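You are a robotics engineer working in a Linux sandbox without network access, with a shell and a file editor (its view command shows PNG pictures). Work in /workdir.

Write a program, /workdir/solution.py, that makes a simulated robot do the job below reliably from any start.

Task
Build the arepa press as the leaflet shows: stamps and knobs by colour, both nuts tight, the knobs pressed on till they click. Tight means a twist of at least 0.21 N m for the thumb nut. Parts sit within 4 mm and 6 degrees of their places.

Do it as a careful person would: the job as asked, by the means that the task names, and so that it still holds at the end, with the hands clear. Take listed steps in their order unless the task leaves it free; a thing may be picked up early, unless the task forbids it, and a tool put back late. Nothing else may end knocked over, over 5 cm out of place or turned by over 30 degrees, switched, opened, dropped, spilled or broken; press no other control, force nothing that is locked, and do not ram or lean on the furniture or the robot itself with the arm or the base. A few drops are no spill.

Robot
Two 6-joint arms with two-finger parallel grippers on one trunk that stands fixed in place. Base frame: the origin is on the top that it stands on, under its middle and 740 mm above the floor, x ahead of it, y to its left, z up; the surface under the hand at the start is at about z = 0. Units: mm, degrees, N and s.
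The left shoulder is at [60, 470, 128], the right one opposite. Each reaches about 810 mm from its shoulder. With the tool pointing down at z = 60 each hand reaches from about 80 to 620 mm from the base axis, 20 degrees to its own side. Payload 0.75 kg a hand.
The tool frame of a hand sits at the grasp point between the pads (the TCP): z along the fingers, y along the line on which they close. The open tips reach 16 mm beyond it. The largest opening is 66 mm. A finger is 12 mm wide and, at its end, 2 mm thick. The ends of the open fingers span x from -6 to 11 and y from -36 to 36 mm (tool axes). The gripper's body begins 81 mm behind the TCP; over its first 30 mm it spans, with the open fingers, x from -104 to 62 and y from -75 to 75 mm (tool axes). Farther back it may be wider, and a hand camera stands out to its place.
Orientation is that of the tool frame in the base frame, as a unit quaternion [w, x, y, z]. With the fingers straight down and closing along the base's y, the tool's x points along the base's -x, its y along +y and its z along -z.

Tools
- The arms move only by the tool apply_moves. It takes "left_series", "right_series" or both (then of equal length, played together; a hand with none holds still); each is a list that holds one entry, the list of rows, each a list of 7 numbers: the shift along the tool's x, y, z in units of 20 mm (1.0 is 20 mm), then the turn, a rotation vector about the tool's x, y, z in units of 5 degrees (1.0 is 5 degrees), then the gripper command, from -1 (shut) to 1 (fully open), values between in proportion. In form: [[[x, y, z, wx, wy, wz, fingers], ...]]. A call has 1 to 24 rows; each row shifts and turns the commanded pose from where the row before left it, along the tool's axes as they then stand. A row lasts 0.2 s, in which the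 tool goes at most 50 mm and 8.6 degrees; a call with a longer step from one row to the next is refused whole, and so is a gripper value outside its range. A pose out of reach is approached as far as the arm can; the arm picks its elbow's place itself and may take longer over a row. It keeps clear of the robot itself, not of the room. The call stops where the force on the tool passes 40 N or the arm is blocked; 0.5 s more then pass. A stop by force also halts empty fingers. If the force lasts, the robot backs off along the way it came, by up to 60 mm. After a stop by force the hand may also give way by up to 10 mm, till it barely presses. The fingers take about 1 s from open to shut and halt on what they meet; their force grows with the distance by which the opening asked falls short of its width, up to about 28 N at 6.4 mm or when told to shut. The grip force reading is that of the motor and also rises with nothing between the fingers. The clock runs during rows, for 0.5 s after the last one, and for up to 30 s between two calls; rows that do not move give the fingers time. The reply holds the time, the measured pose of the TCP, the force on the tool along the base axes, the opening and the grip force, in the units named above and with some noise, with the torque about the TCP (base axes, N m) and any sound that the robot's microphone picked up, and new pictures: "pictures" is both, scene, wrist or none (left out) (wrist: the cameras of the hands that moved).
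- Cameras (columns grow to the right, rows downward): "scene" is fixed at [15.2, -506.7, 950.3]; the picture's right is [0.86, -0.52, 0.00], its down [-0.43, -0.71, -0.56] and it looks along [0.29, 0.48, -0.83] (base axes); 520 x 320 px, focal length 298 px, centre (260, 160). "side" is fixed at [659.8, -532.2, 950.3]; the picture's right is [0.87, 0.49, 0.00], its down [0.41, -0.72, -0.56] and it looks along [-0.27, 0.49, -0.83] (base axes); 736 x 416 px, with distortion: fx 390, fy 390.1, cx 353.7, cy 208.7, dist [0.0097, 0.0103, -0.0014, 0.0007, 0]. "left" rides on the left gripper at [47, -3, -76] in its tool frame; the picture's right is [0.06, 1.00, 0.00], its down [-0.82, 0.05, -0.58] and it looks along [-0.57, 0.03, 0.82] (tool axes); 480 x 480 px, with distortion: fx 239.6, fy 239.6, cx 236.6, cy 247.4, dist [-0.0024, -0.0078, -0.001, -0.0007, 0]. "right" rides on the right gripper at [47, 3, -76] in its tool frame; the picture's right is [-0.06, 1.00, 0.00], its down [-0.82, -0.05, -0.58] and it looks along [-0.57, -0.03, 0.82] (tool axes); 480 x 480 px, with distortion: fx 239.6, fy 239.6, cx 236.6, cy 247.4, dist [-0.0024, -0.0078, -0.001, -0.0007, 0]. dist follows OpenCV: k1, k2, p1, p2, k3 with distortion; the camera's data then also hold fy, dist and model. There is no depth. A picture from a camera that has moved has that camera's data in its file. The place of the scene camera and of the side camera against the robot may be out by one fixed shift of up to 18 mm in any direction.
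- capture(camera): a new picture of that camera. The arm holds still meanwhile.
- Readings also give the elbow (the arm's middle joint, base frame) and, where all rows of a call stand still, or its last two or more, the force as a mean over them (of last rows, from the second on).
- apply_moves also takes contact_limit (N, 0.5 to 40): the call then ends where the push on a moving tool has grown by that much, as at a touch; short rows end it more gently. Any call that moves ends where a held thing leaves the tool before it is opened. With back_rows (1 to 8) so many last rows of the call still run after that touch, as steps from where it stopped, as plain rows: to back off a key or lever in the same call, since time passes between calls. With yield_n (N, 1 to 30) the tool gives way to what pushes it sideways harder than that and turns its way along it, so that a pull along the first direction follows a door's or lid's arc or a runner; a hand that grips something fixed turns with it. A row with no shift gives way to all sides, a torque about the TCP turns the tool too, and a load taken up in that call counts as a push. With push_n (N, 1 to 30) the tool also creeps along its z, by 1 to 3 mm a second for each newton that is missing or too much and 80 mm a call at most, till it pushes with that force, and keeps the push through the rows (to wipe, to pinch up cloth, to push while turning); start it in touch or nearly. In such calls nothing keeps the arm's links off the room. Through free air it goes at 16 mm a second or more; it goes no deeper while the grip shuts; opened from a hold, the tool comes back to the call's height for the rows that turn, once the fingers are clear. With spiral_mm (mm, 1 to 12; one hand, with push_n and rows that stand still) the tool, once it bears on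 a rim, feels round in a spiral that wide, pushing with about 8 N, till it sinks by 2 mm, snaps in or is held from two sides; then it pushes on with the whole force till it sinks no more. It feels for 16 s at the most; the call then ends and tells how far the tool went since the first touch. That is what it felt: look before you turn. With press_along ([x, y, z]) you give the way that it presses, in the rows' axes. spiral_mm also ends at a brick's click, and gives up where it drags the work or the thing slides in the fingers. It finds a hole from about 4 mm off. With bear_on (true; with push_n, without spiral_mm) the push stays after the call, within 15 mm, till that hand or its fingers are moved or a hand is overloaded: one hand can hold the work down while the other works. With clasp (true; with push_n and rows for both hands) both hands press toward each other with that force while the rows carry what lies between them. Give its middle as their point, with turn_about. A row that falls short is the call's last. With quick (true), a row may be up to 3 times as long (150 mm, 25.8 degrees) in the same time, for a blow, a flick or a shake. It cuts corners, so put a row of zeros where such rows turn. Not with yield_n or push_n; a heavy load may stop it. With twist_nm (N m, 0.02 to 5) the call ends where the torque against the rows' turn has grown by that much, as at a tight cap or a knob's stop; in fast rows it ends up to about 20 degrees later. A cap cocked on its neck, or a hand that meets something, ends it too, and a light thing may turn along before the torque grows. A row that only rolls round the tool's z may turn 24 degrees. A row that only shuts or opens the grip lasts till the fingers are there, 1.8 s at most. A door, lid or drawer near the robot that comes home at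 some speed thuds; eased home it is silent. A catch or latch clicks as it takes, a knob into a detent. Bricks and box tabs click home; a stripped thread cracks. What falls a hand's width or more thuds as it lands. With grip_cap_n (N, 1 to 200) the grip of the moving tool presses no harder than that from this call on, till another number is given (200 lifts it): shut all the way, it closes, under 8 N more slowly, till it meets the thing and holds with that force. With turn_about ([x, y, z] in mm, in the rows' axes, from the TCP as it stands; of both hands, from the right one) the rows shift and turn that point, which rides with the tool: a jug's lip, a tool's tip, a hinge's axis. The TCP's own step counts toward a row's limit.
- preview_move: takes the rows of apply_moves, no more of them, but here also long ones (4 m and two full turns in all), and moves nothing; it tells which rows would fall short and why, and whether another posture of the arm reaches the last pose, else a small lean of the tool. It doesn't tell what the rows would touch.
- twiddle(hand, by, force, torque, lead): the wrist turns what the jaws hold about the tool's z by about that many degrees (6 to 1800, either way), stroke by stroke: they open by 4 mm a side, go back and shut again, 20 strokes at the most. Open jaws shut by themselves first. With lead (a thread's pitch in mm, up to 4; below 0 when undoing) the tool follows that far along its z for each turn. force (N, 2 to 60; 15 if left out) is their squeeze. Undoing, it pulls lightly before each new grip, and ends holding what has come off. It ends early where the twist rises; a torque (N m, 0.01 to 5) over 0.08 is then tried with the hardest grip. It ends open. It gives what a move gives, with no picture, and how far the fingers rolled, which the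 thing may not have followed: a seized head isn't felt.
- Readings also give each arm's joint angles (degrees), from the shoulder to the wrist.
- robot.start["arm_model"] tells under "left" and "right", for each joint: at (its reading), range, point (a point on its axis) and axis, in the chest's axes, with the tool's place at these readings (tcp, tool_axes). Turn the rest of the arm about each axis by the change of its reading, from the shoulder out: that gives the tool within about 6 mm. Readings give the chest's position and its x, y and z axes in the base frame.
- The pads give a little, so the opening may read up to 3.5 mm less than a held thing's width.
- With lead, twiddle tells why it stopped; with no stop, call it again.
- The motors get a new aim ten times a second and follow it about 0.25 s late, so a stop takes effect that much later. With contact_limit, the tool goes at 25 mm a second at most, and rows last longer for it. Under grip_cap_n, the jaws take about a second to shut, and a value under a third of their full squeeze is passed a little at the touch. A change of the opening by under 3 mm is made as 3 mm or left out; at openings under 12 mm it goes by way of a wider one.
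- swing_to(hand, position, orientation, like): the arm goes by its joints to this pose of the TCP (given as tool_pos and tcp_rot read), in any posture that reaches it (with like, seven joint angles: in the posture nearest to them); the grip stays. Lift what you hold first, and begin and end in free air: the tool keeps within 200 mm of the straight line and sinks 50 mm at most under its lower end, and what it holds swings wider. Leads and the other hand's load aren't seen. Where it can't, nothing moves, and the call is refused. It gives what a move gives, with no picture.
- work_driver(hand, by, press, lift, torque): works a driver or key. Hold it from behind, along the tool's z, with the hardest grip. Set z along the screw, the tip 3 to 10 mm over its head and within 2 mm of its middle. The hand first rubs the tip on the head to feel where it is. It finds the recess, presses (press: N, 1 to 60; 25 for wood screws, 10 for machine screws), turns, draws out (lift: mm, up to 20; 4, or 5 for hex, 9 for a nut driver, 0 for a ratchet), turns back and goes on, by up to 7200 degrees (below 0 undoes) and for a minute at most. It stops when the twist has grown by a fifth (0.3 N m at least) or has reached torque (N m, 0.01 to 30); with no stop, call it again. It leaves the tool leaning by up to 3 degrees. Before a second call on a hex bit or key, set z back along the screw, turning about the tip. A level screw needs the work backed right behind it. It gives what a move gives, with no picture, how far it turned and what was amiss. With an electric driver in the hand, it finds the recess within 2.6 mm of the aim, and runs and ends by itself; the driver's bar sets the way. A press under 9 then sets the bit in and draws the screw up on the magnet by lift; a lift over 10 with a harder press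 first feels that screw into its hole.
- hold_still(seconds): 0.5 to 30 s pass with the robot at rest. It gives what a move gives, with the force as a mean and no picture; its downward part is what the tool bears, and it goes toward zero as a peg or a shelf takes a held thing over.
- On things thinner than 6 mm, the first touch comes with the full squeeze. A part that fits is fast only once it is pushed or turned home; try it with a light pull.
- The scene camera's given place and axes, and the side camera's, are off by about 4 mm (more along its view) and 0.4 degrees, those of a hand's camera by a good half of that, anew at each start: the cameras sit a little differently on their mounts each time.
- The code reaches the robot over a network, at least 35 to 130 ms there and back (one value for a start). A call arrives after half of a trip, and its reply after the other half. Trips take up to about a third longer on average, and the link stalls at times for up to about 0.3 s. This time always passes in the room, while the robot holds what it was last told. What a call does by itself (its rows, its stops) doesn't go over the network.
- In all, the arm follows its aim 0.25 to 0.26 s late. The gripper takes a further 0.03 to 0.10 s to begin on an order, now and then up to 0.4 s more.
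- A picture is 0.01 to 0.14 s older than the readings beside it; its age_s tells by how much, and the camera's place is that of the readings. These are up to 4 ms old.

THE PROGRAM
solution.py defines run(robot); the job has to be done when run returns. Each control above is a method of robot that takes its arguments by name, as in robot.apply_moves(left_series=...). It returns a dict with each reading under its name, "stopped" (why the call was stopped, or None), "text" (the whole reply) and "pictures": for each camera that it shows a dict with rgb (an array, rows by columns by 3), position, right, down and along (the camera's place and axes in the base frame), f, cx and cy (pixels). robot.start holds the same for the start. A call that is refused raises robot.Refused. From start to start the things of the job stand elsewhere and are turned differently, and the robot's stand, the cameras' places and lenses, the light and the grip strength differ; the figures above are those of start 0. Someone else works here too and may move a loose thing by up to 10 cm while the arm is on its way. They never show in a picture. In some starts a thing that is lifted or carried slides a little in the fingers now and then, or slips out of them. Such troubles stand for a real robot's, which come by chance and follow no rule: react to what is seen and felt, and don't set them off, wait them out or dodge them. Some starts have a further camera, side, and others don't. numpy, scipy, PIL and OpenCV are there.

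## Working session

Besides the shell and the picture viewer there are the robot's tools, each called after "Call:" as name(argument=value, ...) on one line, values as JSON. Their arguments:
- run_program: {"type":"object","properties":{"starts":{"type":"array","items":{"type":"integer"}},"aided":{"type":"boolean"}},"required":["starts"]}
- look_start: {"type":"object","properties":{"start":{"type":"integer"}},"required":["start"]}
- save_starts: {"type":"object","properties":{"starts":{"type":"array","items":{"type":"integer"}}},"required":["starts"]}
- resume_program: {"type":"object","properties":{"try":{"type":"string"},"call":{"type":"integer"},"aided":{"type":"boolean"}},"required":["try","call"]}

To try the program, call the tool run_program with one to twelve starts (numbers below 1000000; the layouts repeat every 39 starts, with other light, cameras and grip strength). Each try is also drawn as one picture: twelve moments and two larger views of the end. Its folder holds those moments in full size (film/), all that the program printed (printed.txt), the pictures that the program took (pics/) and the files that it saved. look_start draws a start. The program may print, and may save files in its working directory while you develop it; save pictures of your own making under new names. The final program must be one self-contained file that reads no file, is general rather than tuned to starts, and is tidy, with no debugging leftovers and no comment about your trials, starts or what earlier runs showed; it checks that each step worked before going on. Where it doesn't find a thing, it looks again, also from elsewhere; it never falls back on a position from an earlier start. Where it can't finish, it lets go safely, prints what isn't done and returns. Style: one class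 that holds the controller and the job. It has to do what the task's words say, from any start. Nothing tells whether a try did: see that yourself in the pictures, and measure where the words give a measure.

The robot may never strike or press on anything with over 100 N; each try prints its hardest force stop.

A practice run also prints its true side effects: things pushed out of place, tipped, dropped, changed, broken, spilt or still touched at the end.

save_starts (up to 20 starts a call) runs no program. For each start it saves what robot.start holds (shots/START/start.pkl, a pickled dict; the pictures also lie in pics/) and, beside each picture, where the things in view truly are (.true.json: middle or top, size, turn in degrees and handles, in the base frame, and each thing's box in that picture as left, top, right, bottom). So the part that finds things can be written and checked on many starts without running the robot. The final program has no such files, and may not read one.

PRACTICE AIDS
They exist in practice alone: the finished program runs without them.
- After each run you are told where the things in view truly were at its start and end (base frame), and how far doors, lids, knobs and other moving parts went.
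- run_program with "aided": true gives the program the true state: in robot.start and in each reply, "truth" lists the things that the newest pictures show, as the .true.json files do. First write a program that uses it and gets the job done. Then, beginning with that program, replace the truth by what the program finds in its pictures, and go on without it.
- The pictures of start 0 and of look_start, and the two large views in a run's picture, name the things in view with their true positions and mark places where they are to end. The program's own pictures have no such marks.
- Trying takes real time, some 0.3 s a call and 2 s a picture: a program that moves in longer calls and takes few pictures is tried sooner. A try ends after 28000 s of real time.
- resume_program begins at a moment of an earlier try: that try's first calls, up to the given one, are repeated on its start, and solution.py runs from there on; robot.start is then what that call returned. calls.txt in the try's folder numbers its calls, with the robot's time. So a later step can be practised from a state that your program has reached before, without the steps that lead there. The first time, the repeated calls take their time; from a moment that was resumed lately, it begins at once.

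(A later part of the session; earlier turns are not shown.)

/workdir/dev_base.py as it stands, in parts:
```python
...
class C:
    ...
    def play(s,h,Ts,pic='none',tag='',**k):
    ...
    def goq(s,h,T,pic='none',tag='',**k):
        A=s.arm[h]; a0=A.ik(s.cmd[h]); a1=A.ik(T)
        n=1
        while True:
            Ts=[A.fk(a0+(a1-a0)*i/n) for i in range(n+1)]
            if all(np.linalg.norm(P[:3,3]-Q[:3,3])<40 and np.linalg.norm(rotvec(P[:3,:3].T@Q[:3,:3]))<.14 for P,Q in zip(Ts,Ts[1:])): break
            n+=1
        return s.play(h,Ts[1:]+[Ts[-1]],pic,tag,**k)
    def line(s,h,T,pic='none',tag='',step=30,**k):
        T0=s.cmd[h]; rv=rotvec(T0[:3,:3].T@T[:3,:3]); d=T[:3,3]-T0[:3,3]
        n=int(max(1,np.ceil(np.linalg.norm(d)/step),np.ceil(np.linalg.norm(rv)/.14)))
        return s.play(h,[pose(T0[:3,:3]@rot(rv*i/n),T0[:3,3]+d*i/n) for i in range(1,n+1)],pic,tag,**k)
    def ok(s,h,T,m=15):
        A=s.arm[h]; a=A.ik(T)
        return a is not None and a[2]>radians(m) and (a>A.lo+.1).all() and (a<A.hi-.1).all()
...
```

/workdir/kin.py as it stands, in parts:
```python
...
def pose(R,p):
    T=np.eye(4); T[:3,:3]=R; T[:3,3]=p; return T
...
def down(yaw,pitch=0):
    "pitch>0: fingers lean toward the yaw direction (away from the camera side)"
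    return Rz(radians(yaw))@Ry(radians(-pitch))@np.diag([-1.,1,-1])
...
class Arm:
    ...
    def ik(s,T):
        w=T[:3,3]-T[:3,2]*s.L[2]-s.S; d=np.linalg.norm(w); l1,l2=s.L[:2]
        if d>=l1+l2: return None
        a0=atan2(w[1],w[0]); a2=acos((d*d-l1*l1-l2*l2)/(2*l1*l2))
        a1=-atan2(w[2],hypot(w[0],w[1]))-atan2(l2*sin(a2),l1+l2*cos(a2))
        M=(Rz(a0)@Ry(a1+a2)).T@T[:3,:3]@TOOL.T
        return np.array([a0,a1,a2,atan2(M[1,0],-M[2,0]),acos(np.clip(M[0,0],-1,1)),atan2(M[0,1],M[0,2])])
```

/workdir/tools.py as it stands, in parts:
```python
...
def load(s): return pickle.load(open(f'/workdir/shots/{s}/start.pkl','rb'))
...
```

Call:
run_program(starts=[31])

```text
start 31: the program ran to its end; ended at 192 s after 223 calls; force stops 1, the hardest at 48 N; side effects: ap base is still touched; picture: runs/006_start31/film.png
truly, at the start (base frame, mm): arepa press bed middle [326.0, -63.0, 52.0], turned -87.0 degrees; mould ring middle [47.0, -261.0, 14.0], turned 132.0 degrees; yellow dough stamp middle [192.0, -413.0, 56.0], turned -30.0 degrees; mould ring middle [283.0, 411.0, 14.0], turned 135.0 degrees; red dough stamp middle [69.0, 234.0, 56.0], turned 26.0 degrees; mould ring middle [257.0, -297.0, 14.0], turned 177.0 degrees; green dough stamp middle [270.0, -519.0, 56.0], turned -178.0 degrees; mould ring middle [64.0, 109.0, 14.0], turned -89.0 degrees; blue dough stamp middle [228.0, 226.0, 56.0], turned 164.0 degrees; guide bridge middle [134.0, -79.0, 18.0], turned 90.0 degrees; spacer sleeve middle [435.0, -29.0, 28.0], turned 101.0 degrees; spacer sleeve middle [350.0, -316.0, 28.0], turned 70.0 degrees; yellow palm knob middle [483.0, 228.0, 15.0], turned 17.0 degrees; red palm knob middle [352.0, -496.0, 15.0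], turned -122.0 degrees; green palm knob middle [395.0, 165.0, 15.0], turned -1.0 degrees; blue palm knob middle [455.0, -329.0, 15.0], turned -109.0 degrees
truly, at the end (base frame, mm): arepa press bed middle [326.0, -63.0, 52.0], turned -87.0 degrees; mould ring middle [47.0, -261.0, 14.0], turned 132.0 degrees; yellow dough stamp middle [192.0, -413.0, 56.0], turned -30.0 degrees; mould ring middle [283.0, 411.0, 14.0], turned 135.0 degrees; red dough stamp middle [69.0, 234.0, 56.0], turned 26.0 degrees; mould ring middle [257.0, -297.0, 14.0], turned 177.0 degrees; green dough stamp middle [270.0, -519.0, 56.0], turned -178.0 degrees; mould ring middle [64.0, 109.0, 14.0], turned -89.0 degrees; blue dough stamp middle [228.0, 226.0, 56.0], turned 164.0 degrees; guide bridge middle [134.0, -79.0, 18.0], turned 90.0 degrees; spacer sleeve middle [435.0, -29.0, 28.0], turned 101.0 degrees; spacer sleeve middle [350.0, -316.0, 28.0], turned 70.0 degrees; yellow palm knob middle [483.0, 228.0, 15.0], turned 17.0 degrees; red palm knob middle [352.0, -496.0, 15.0], turned -122.0 degrees; green palm knob middle [395.0, 165.0, 15.0], turned -1.0 degrees; blue palm knob middle [455.0, -329.0, 15.0], turned -109.0 degrees
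contact_force: [8.5, 10.8, 2.3]
right_wrist_torque: [-0.34, 0.22, 0.0]
right_opening: 0.0
right_gripper_force: 23.2
right_joint angles: [47.2, -1.7, 0.0, 110.5, -0.1, 53.2, -2.8]
right_elbow: [94.1, -433.2, 430.0]
right joints allow a turn about the tool's z of: [170.0, -170.0]
chest position: [0.1, 0.0, 128.1]
chest axes: [[1.0, 0.0, 0.0], [0.0, 1.0, 0.0], [0.0, 0.0, 1.0]]
60 [334.7, -76.7, 125.1] [-7.3, -11.9, -3.3] [0.31, -0.16, 0.01] [ 0.02  0.27 -1.21  1.17  0.02 -0.52] [-0.39  1.28  4.72  0.03  2.5   0.02]
50 [336.5, -72.8, 48.5] [2.4, 3.1, 4.9] [-0.3, 0.23, -0.04] [-0.07 -0.12 -0.06  1.5  -0.34 -0.82] [-0.14 -2.3  -2.55 -0.06 -0.68  0.03]
40 [337.1, -71.6, 39.2] [2.5, 2.1, 6.3] [-0.3, 0.22, -0.04] [-0.12 -0.23  0.28  1.63 -0.51 -1.07] [-0.45 -2.96 -2.74 -0.16 -0.62  0.02]
30 [338.7, -69.8, 39.2] [1.0, 2.5, 18.0] [-0.44, 0.32, -0.04] [-0.1   0.83  0.5   1.73 -0.73 -1.09] [ 0.26 -8.47 -6.2  -0.08 -1.2   0.01]
20 [340.5, -67.3, 39.3] [-2.7, -1.1, 25.8] [-0.52, 0.31, 0.01] [-0.08  1.91  0.63  1.82 -0.62 -0.9 ] [  0.79 -11.84  -6.99  -0.07  -0.87  -0.05]
10 [342.6, -65.0, 39.1] [-4.2, -5.5, 32.8] [-0.54, 0.33, -0.04] [-0.06  2.94  0.83  2.02 -0.75 -1.02] [  0.11 -14.95  -7.78  -0.22  -0.63  -0.01]
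stopped in row 1 (right hand): the force on the tool passed its limit at 48 N (the readings are from after the stop); the commanded pose is now the measured one []
0 [343.9, -62.5, 39.0] [-1.7, -2.0, 0.6] [0.18, -0.07, 0.0] [-0.08  3.97  1.07  1.96 -1.01 -0.91] [ 0.13 -0.25  0.52  0.08  0.23  0.03]
time_s: 192.3
left_tool_pos: [302.8, 470.0, 247.2]
left_tcp_rot: [-0.007, 0.085, 0.996, -0.005]
left_contact_force: [1.4, 0.4, 2.1]
left_wrist_torque: [-0.13, 0.09, -0.02]
left_opening: 65.9
left_gripper_force: 0.0
left_joint angles: [-0.3, -21.4, 0.0, 108.0, 0.5, 94.2, -10.0]
left_elbow: [5.9, 470.1, 428.9]
right_tool_pos: [343.9, -62.5, 39.0]
right_tcp_rot: [0.193, -0.417, 0.884, 0.083]
right_contact_force: [-1.7, -2.0, 0.6]
right_wrist_torque: [0.18, -0.07, 0.0]
right_opening: 0.0
right_gripper_force: 0.1
right_joint angles: [56.5, 21.4, 0.0, 101.9, -6.1, 32.9, 10.4]
right_elbow: [150.9, -333.0, 385.9]
right joints allow a turn about the tool's z of: [160.0, -180.0]
chest position: [0.1, 0.0, 128.1]
chest axes: [[1.0, 0.0, 0.0001], [0.0, 1.0, 0.0], [-0.0001, 0.0, 1.0]]
stops so far: 1, the hardest at 48 N
stopped in row 1 (right hand): the force on the tool passed its limit at 48 N (the readings are from after the stop); the commanded pose is now the measured one
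```

View /workdir/tmp/a.png

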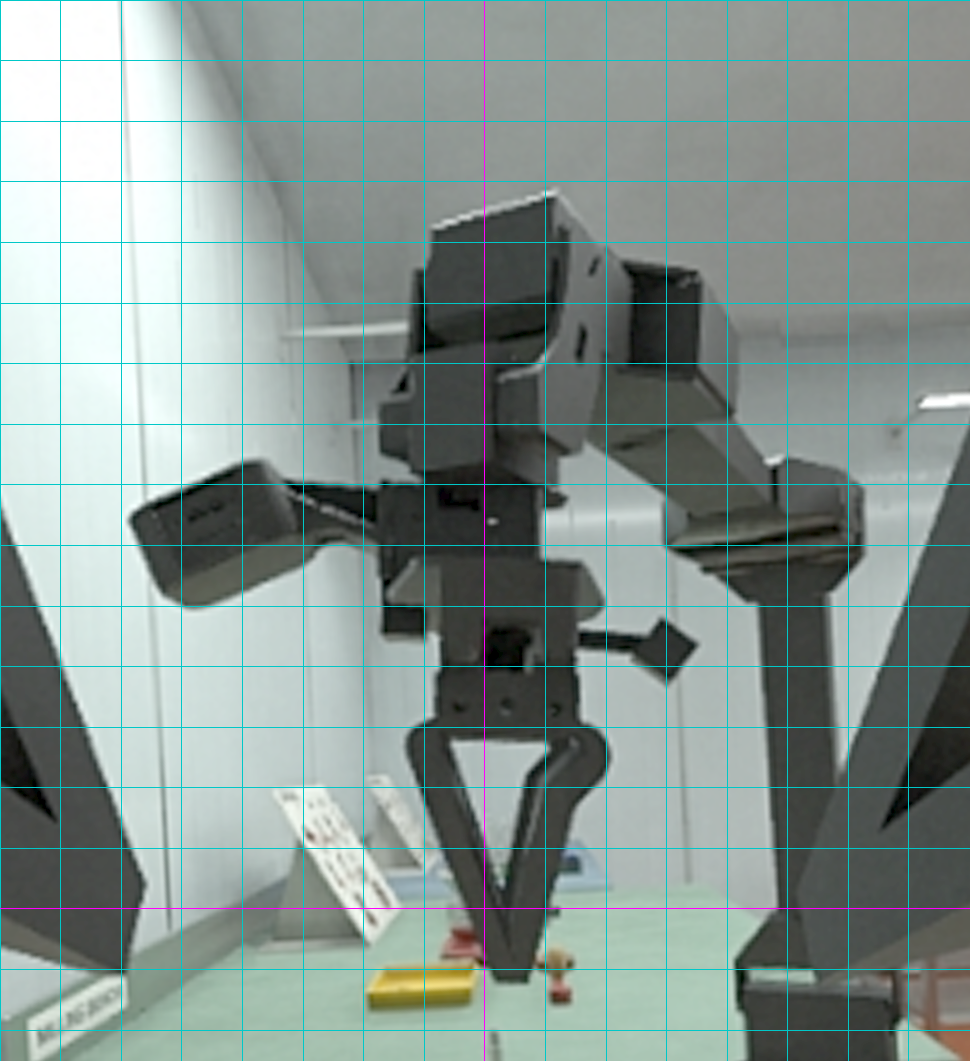

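```bash
cd /workdir; cat runs/006_start31/printed.txt | grep -v "^left\|^chest" | head -75
```

```text
0 -0.04 [ 0.04  0.04  0.04  0.04  0.04  0.04  0.03 -0.   -0.05 -0.16 -0.16 -0.21 -0.33 -0.33 -0.33 -0.34]
    other mm [0.1 0.1 0.1 0.1 0.1 0.1 0.  0.1 0.1 0.1 0.1 0.1 0.2 1.1 1.1 1.4]
    tq [-0.48 -0.26  0.02 -0.53  0.33  0.04  0.53  0.05  0.44  0.19  0.56  0.46  0.14  0.49  0.73  0.47]
0 0.04 [-0.34 -0.34 -0.34 -0.36 -0.36 -0.36 -0.35 -0.33 -0.32 -0.17 -0.15 -0.11 -0.08 -0.05  0.06  0.11]
    other mm [1.4 1.4 1.4 1.3 1.3 1.3 1.6 1.6 1.4 1.3 1.2 1.3 1.3 1.3 1.4 1.4]
    tq [ 0.06  0.55 -0.02  0.23  0.47 -0.24 -0.27 -0.   -0.32 -0.2  -0.18 -0.5  -0.24 -0.79 -0.14 -0.38]
1 -0.2 [ 0.09  0.09  0.09  0.1   0.11  0.15  0.1   0.1   0.11  0.09  0.1   0.1  -0.23 -0.3  -0.43 -0.46 -0.81 -1.1  -1.19 -1.66]
    other mm [0.3 0.4 0.4 0.5 0.6 1.6 1.5 1.6 1.4 1.2 1.2 0.9 1.6 1.3 1.1 1.1 0.8 1.3 1.3 1.1]
    tq [ 0.54 -1.06  0.02 -1.97  0.77  2.65 -0.98  1.11  0.01  1.93  3.44  3.24 -0.37  0.94  1.61  2.66  0.86 -0.11  1.37 -1.24]
1 0.2 [-1.56 -1.5  -1.47 -1.47 -1.47 -1.47 -1.49 -1.49 -1.48 -1.35 -1.35 -1.1  -1.1  -0.98 -0.69 -0.7  -0.59 -0.18  0.18  0.19]
    other mm [1.  1.7 1.6 1.6 1.9 1.9 1.1 1.4 1.5 1.3 1.2 1.8 1.5 0.8 1.3 1.2 1.1 1.1 1.3 1.3]
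    tq [-2.14  0.18  2.26  2.02  3.07  0.92  1.73  0.26  1.91  2.18 -0.82  2.57  0.66  0.05  0.43 -1.98 -1.93  0.34  1.75 -0.85]
2 -0.1 [ 0.14  0.35  0.35  0.37  0.28  0.22  0.22  0.21  0.21  0.15 -0.15 -0.19 -0.26 -0.54 -0.54 -0.97 -1.08 -1.23]
    other mm [0.2 1.  1.  1.2 0.8 1.7 1.7 1.7 1.6 1.5 1.4 1.1 1.  1.4 1.3 1.4 1.5 2. ]
    tq [-0.57  3.79  3.68  5.63  5.43  1.73  3.72  3.88  4.29  5.48  5.56  2.32  4.8   3.91  4.84  6.08  5.38  5.54]
2 0.1 [-1.22 -1.18 -1.19 -0.85 -0.84 -0.81 -0.65 -0.65 -0.32 -0.1  -0.09  0.26  0.32  0.57  0.59  0.78  0.78  0.78]
    other mm [2.  2.3 2.3 2.9 3.  3.4 3.1 3.  3.  3.2 3.1 3.1 3.4 3.4 3.4 3.7 3.7 3.7]
    tq [ 2.45 -3.19 -3.02 -3.25 -3.4  -3.3   1.83 -2.34 -3.46 -3.27 -0.79 -3.38 -3.31 -0.46 -3.71 -3.97 -2.25 -1.83]
3 -0.1 [ 0.18  0.18  0.18 -0.17 -0.17 -0.17 -0.17 -0.44 -0.44 -0.44 -0.81 -0.8  -0.82 -1.07 -1.09 -1.09]
    other mm [0.1 0.1 0.2 0.2 0.2 0.2 0.2 0.4 0.4 0.4 0.1 0.3 0.4 0.5 0.5 0.5]
    tq [-0.01 -0.04  0.08 -0.22 -0.05 -0.16  0.03 -0.03  0.25  0.09  0.14 -0.04  0.04  0.02 -0.1  -0.02]
3 0.1 [-1.09 -1.09 -1.09 -1.09 -1.08 -1.08 -1.08 -0.4  -0.38 -0.38 -0.38 -0.52 -0.45 -0.02  0.    0.  ]
    other mm [0.5 0.5 0.5 0.5 1.  1.  1.  1.  1.1 1.1 1.1 2.4 2.5 2.5 2.5 2.5]
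    tq [ 0.09 -0.04 -0.01  0.02 -0.19 -0.17 -0.35 -0.26  0.04 -0.08  0.04 -0.06 -0.1  -0.   -0.08 -0.  ]
4 -0.1 [ 0.05  0.05  0.1   0.1  -0.34 -0.43 -0.43 -0.43 -0.44 -0.44 -0.82 -0.83 -0.83 -0.83 -0.83 -1.45 -1.47 -1.47]
    other mm [0.1 0.1 0.1 0.1 0.6 0.7 0.7 0.7 0.6 0.6 0.6 0.7 0.7 0.7 0.7 0.2 0.2 0.2]
    tq [ 0.91  0.66  3.11  2.53 -1.69  0.2   1.46  2.61  0.13  0.14 -1.76 -0.01  0.07  1.72  1.73 -1.99 -1.88  0.01]
4 0.1 [-1.47 -1.47 -1.47 -1.02 -1.   -1.   -1.   -0.67 -0.67 -0.66 -0.25 -0.25 -0.23 -0.23 -0.08  0.25  0.27  0.25]
    other mm [0.2 0.2 0.2 0.1 0.1 0.1 0.1 1.6 1.6 1.6 1.6 1.6 1.6 1.6 1.5 1.5 1.5 1.5]
    tq [-0.44 -0.52 -1.72  1.43  0.84  0.73 -1.09 -2.12 -2.19 -1.62  0.07  0.08 -0.6  -0.76  0.46  2.13  0.99  0.43]
5 -0.15 [ 0.    0.   -0.    0.   -0.   -0.46 -0.46 -0.75 -0.73 -0.73 -0.73 -0.98]
    other mm [0.  0.  0.1 0.2 0.1 0.8 0.8 0.4 0.3 0.4 0.4 0.5]
    tq [-0.06 -0.08  0.01  0.02 -0.01  0.01 -0.    0.04  0.05  0.03  0.08  0.06]
5 0.15 [-1.17 -1.17 -1.17 -0.73 -0.73 -0.73 -0.28 -0.28 -0.28  0.13  0.19  0.19]
    other mm [0.5 0.5 0.5 0.5 0.5 0.5 0.5 0.5 0.5 0.5 0.6 0.6]
    tq [ 0.02 -0.   -0.03 -0.05  0.   -0.05 -0.   -0.05 -0.02  0.02 -0.07 -0.04]
[372.7, -37.4, 125.3] [0.3, -1.9, -1.6] [0.1, -0.04, 0.03]
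[372.7, -37.4, 125.3] [0.4, -2.6, -1.2] [0.08, -0.04, 0.03]
[372.7, -37.4, 125.3] [-0.1, -1.1, -0.8] [0.09, -0.05, 0.0]
[372.7, -37.4, 125.3] [-0.4, -1.2, -1.3] [0.12, -0.06, 0.01]
time_s: 185.5
right_tool_pos: [329.7, -179.2, 143.3]
right_tcp_rot: [0.146, -0.418, 0.895, 0.059]
right_contact_force: [8.5, 10.8, 2.3]
right_wrist_torque: [-0.34, 0.22, 0.0]
right_opening: 0.0
right_gripper_force: 23.2
right_joint angles: [47.2, -1.7, 0.0, 110.5, -0.1, 53.2, -2.8]
right_elbow: [94.1, -433.2, 430.0]
right joints allow a turn about the tool's z of: [170.0, -170.0]
60 [334.7, -76.7, 125.1] [-7.3, -11.9, -3.3] [0.31, -0.16, 0.01] [ 0.02  0.27 -1.21  1.17  0.02 -0.52] [-0.39  1.28  4.72  0.03  2.5   0.02]
50 [336.5, -72.8, 48.5] [2.4, 3.1, 4.9] [-0.3, 0.23, -0.04] [-0.07 -0.12 -0.06  1.5  -0.34 -0.82] [-0.14 -2.3  -2.55 -0.06 -0.68  0.03]
40 [337.1, -71.6, 39.2] [2.5, 2.1, 6.3] [-0.3, 0.22, -0.04] [-0.12 -0.23  0.28  1.63 -0.51 -1.07] [-0.45 -2.96 -2.74 -0.16 -0.62  0.02]
30 [338.7, -69.8, 39.2] [1.0, 2.5, 18.0] [-0.44, 0.32, -0.04] [-0.1   0.83  0.5   1.73 -0.73 -1.09] [ 0.26 -8.47 -6.2  -0.08 -1.2   0.01]
20 [340.5, -67.3, 39.3] [-2.7, -1.1, 25.8] [-0.52, 0.31, 0.01] [-0.08  1.91  0.63  1.82 -0.62 -0.9 ] [  0.79 -11.84  -6.99  -0.07  -0.87  -0.05]
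10 [342.6, -65.0, 39.1] [-4.2, -5.5, 32.8] [-0.54, 0.33, -0.04] [-0.06  2.94  0.83  2.02 -0.75 -1.02] [  0.11 -14.95  -7.78  -0.22  -0.63  -0.01]
stopped in row 1 (right hand): the force on the tool passed its limit at 48 N (the readings are from after the stop); the commanded pose is now the measured one []
0 [343.9, -62.5, 39.0] [-1.7, -2.0, 0.6] [0.18, -0.07, 0.0] [-0.08  3.97  1.07  1.96 -1.01 -0.91] [ 0.13 -0.25  0.52  0.08  0.23  0.03]
time_s: 192.3
right_tool_pos: [343.9, -62.5, 39.0]
right_tcp_rot: [0.193, -0.417, 0.884, 0.083]
right_contact_force: [-1.7, -2.0, 0.6]
right_wrist_torque: [0.18, -0.07, 0.0]
right_opening: 0.0
right_gripper_force: 0.1
right_joint angles: [56.5, 21.4, 0.0, 101.9, -6.1, 32.9, 10.4]
right_elbow: [150.9, -333.0, 385.9]
right joints allow a turn about the tool's z of: [160.0, -180.0]
stops so far: 1, the hardest at 48 N
stopped in row 1 (right hand): the force on the tool passed its limit at 48 N (the readings are from after the stop); the commanded pose is now the measured one
```

```bash
cd /workdir; cat > e.py <<'E'
SURVEY=[((170,300,290),0,-5),((330,310,280),0,0),((460,330,250),0,10),((540,400,230),0,25),((400,230,230),-40,10),((380,110,220),-20,20),((300,90,220),-75,10),((290,70,240),10,15),((160,90,260),-30,0)]
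def run(robot):
    c=C(robot)
    home={'left':pose(down(-10),[300,470,260]),'right':pose(down(10),[300,-470,260])}
    for h in home: c.goq(h,home[h])
    for h,sg in (('right',-1),('left',1)):
        for p,y,l in SURVEY:
            T=pose(down(y*sg,l),np.array(p)*[1,sg,1]); assert c.ok(h,T),(p,y,l)
            c.goq(h,T,'wrist','survey')
        c.goq(h,home[h])
    tr=robot.start['truth']
    if abs(tr[0]['centre'][0]-399)<.5 or abs(tr[0]['centre'][0]-387)<.5:
      for t in tr[1:]:
        k=t['name'].split()[-1]
        p=np.array(t['centre']); h='left' if p[1]>0 else 'right'; S=c.arm[h].S
        if k=='bridge': continue
        az=degrees(atan2(*(p-S)[1::-1])); u=np.array([cos(radians(az)),sin(radians(az)),0]); H=t['foot_top_z'][1]
        q=p*[1,1,0]-u*40
        if any(np.linalg.norm((np.array(o['centre'])-q+u*d)[:2])<(90 if o['size'][2]>50 else 30) for o in tr[1:] if o is not t for d in (0,70,140)) or abs(p[1]-tr[0]['centre'][1])<300: continue
        Ts=[pose(down(az,40),q+[0,0,z]) for z in (200,max(H*.95,55))]
        if not all(c.ok(h,T) for T in Ts): continue
        c.goq(h,Ts[0],'wrist',t['name']); c.line(h,Ts[1],'wrist',t['name']); c.line(h,Ts[0]); c.goq(h,home[h])
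    for h in home:
        for g in (.6,.2,-.2,-.6,-1):
            c.g[h]=g; c.play(h,[c.cmd[h]]*3,'wrist','fingers')
    pickle.dump((robot.start,c.log),open('log.pkl','wb'))
E
cat kin.py dev_base.py e.py > solution.py; python -c "
from tools import *
exec(open('e.py').read())
d=load(0); A=Arm(d['arm_model']['left'],np.array([0,0,128.]))
for p,y,l in SURVEY:
    a=A.ik(pose(down(y,l),p)); print(p,None if a is None else np.degrees(a))
"; df -h /workdir | tail -1
```

```text
(170, 300, 290) [ -53.15 -105.21   92.53   -4.15  105.64  -54.17]
(330, 310, 280) [-30.65 -86.73  77.84   0.    98.89 -30.65]
(460, 330, 250) [-20.97 -72.41  67.22   3.57  85.85 -20.94]
(540, 400, 230) [-10.04 -70.57  71.61   4.69  64.38 -11.14]
(400, 230, 230) [-34.78 -74.52  73.77  -0.92  80.79   5.28]
(380, 110, 220) [-52.77 -66.34  66.43  11.15  73.2  -34.43]
(300, 90, 220) [-56.31 -67.62  66.49  -3.22  81.66  18.9 ]
(290, 70, 240) [-66.35 -60.89  53.66  14.59  93.49 -74.98]
(160, 90, 260) [-75.26 -71.75  63.85   0.    97.91 -45.26]
/dev/vda        252G  2.2G   79G   3% /
```

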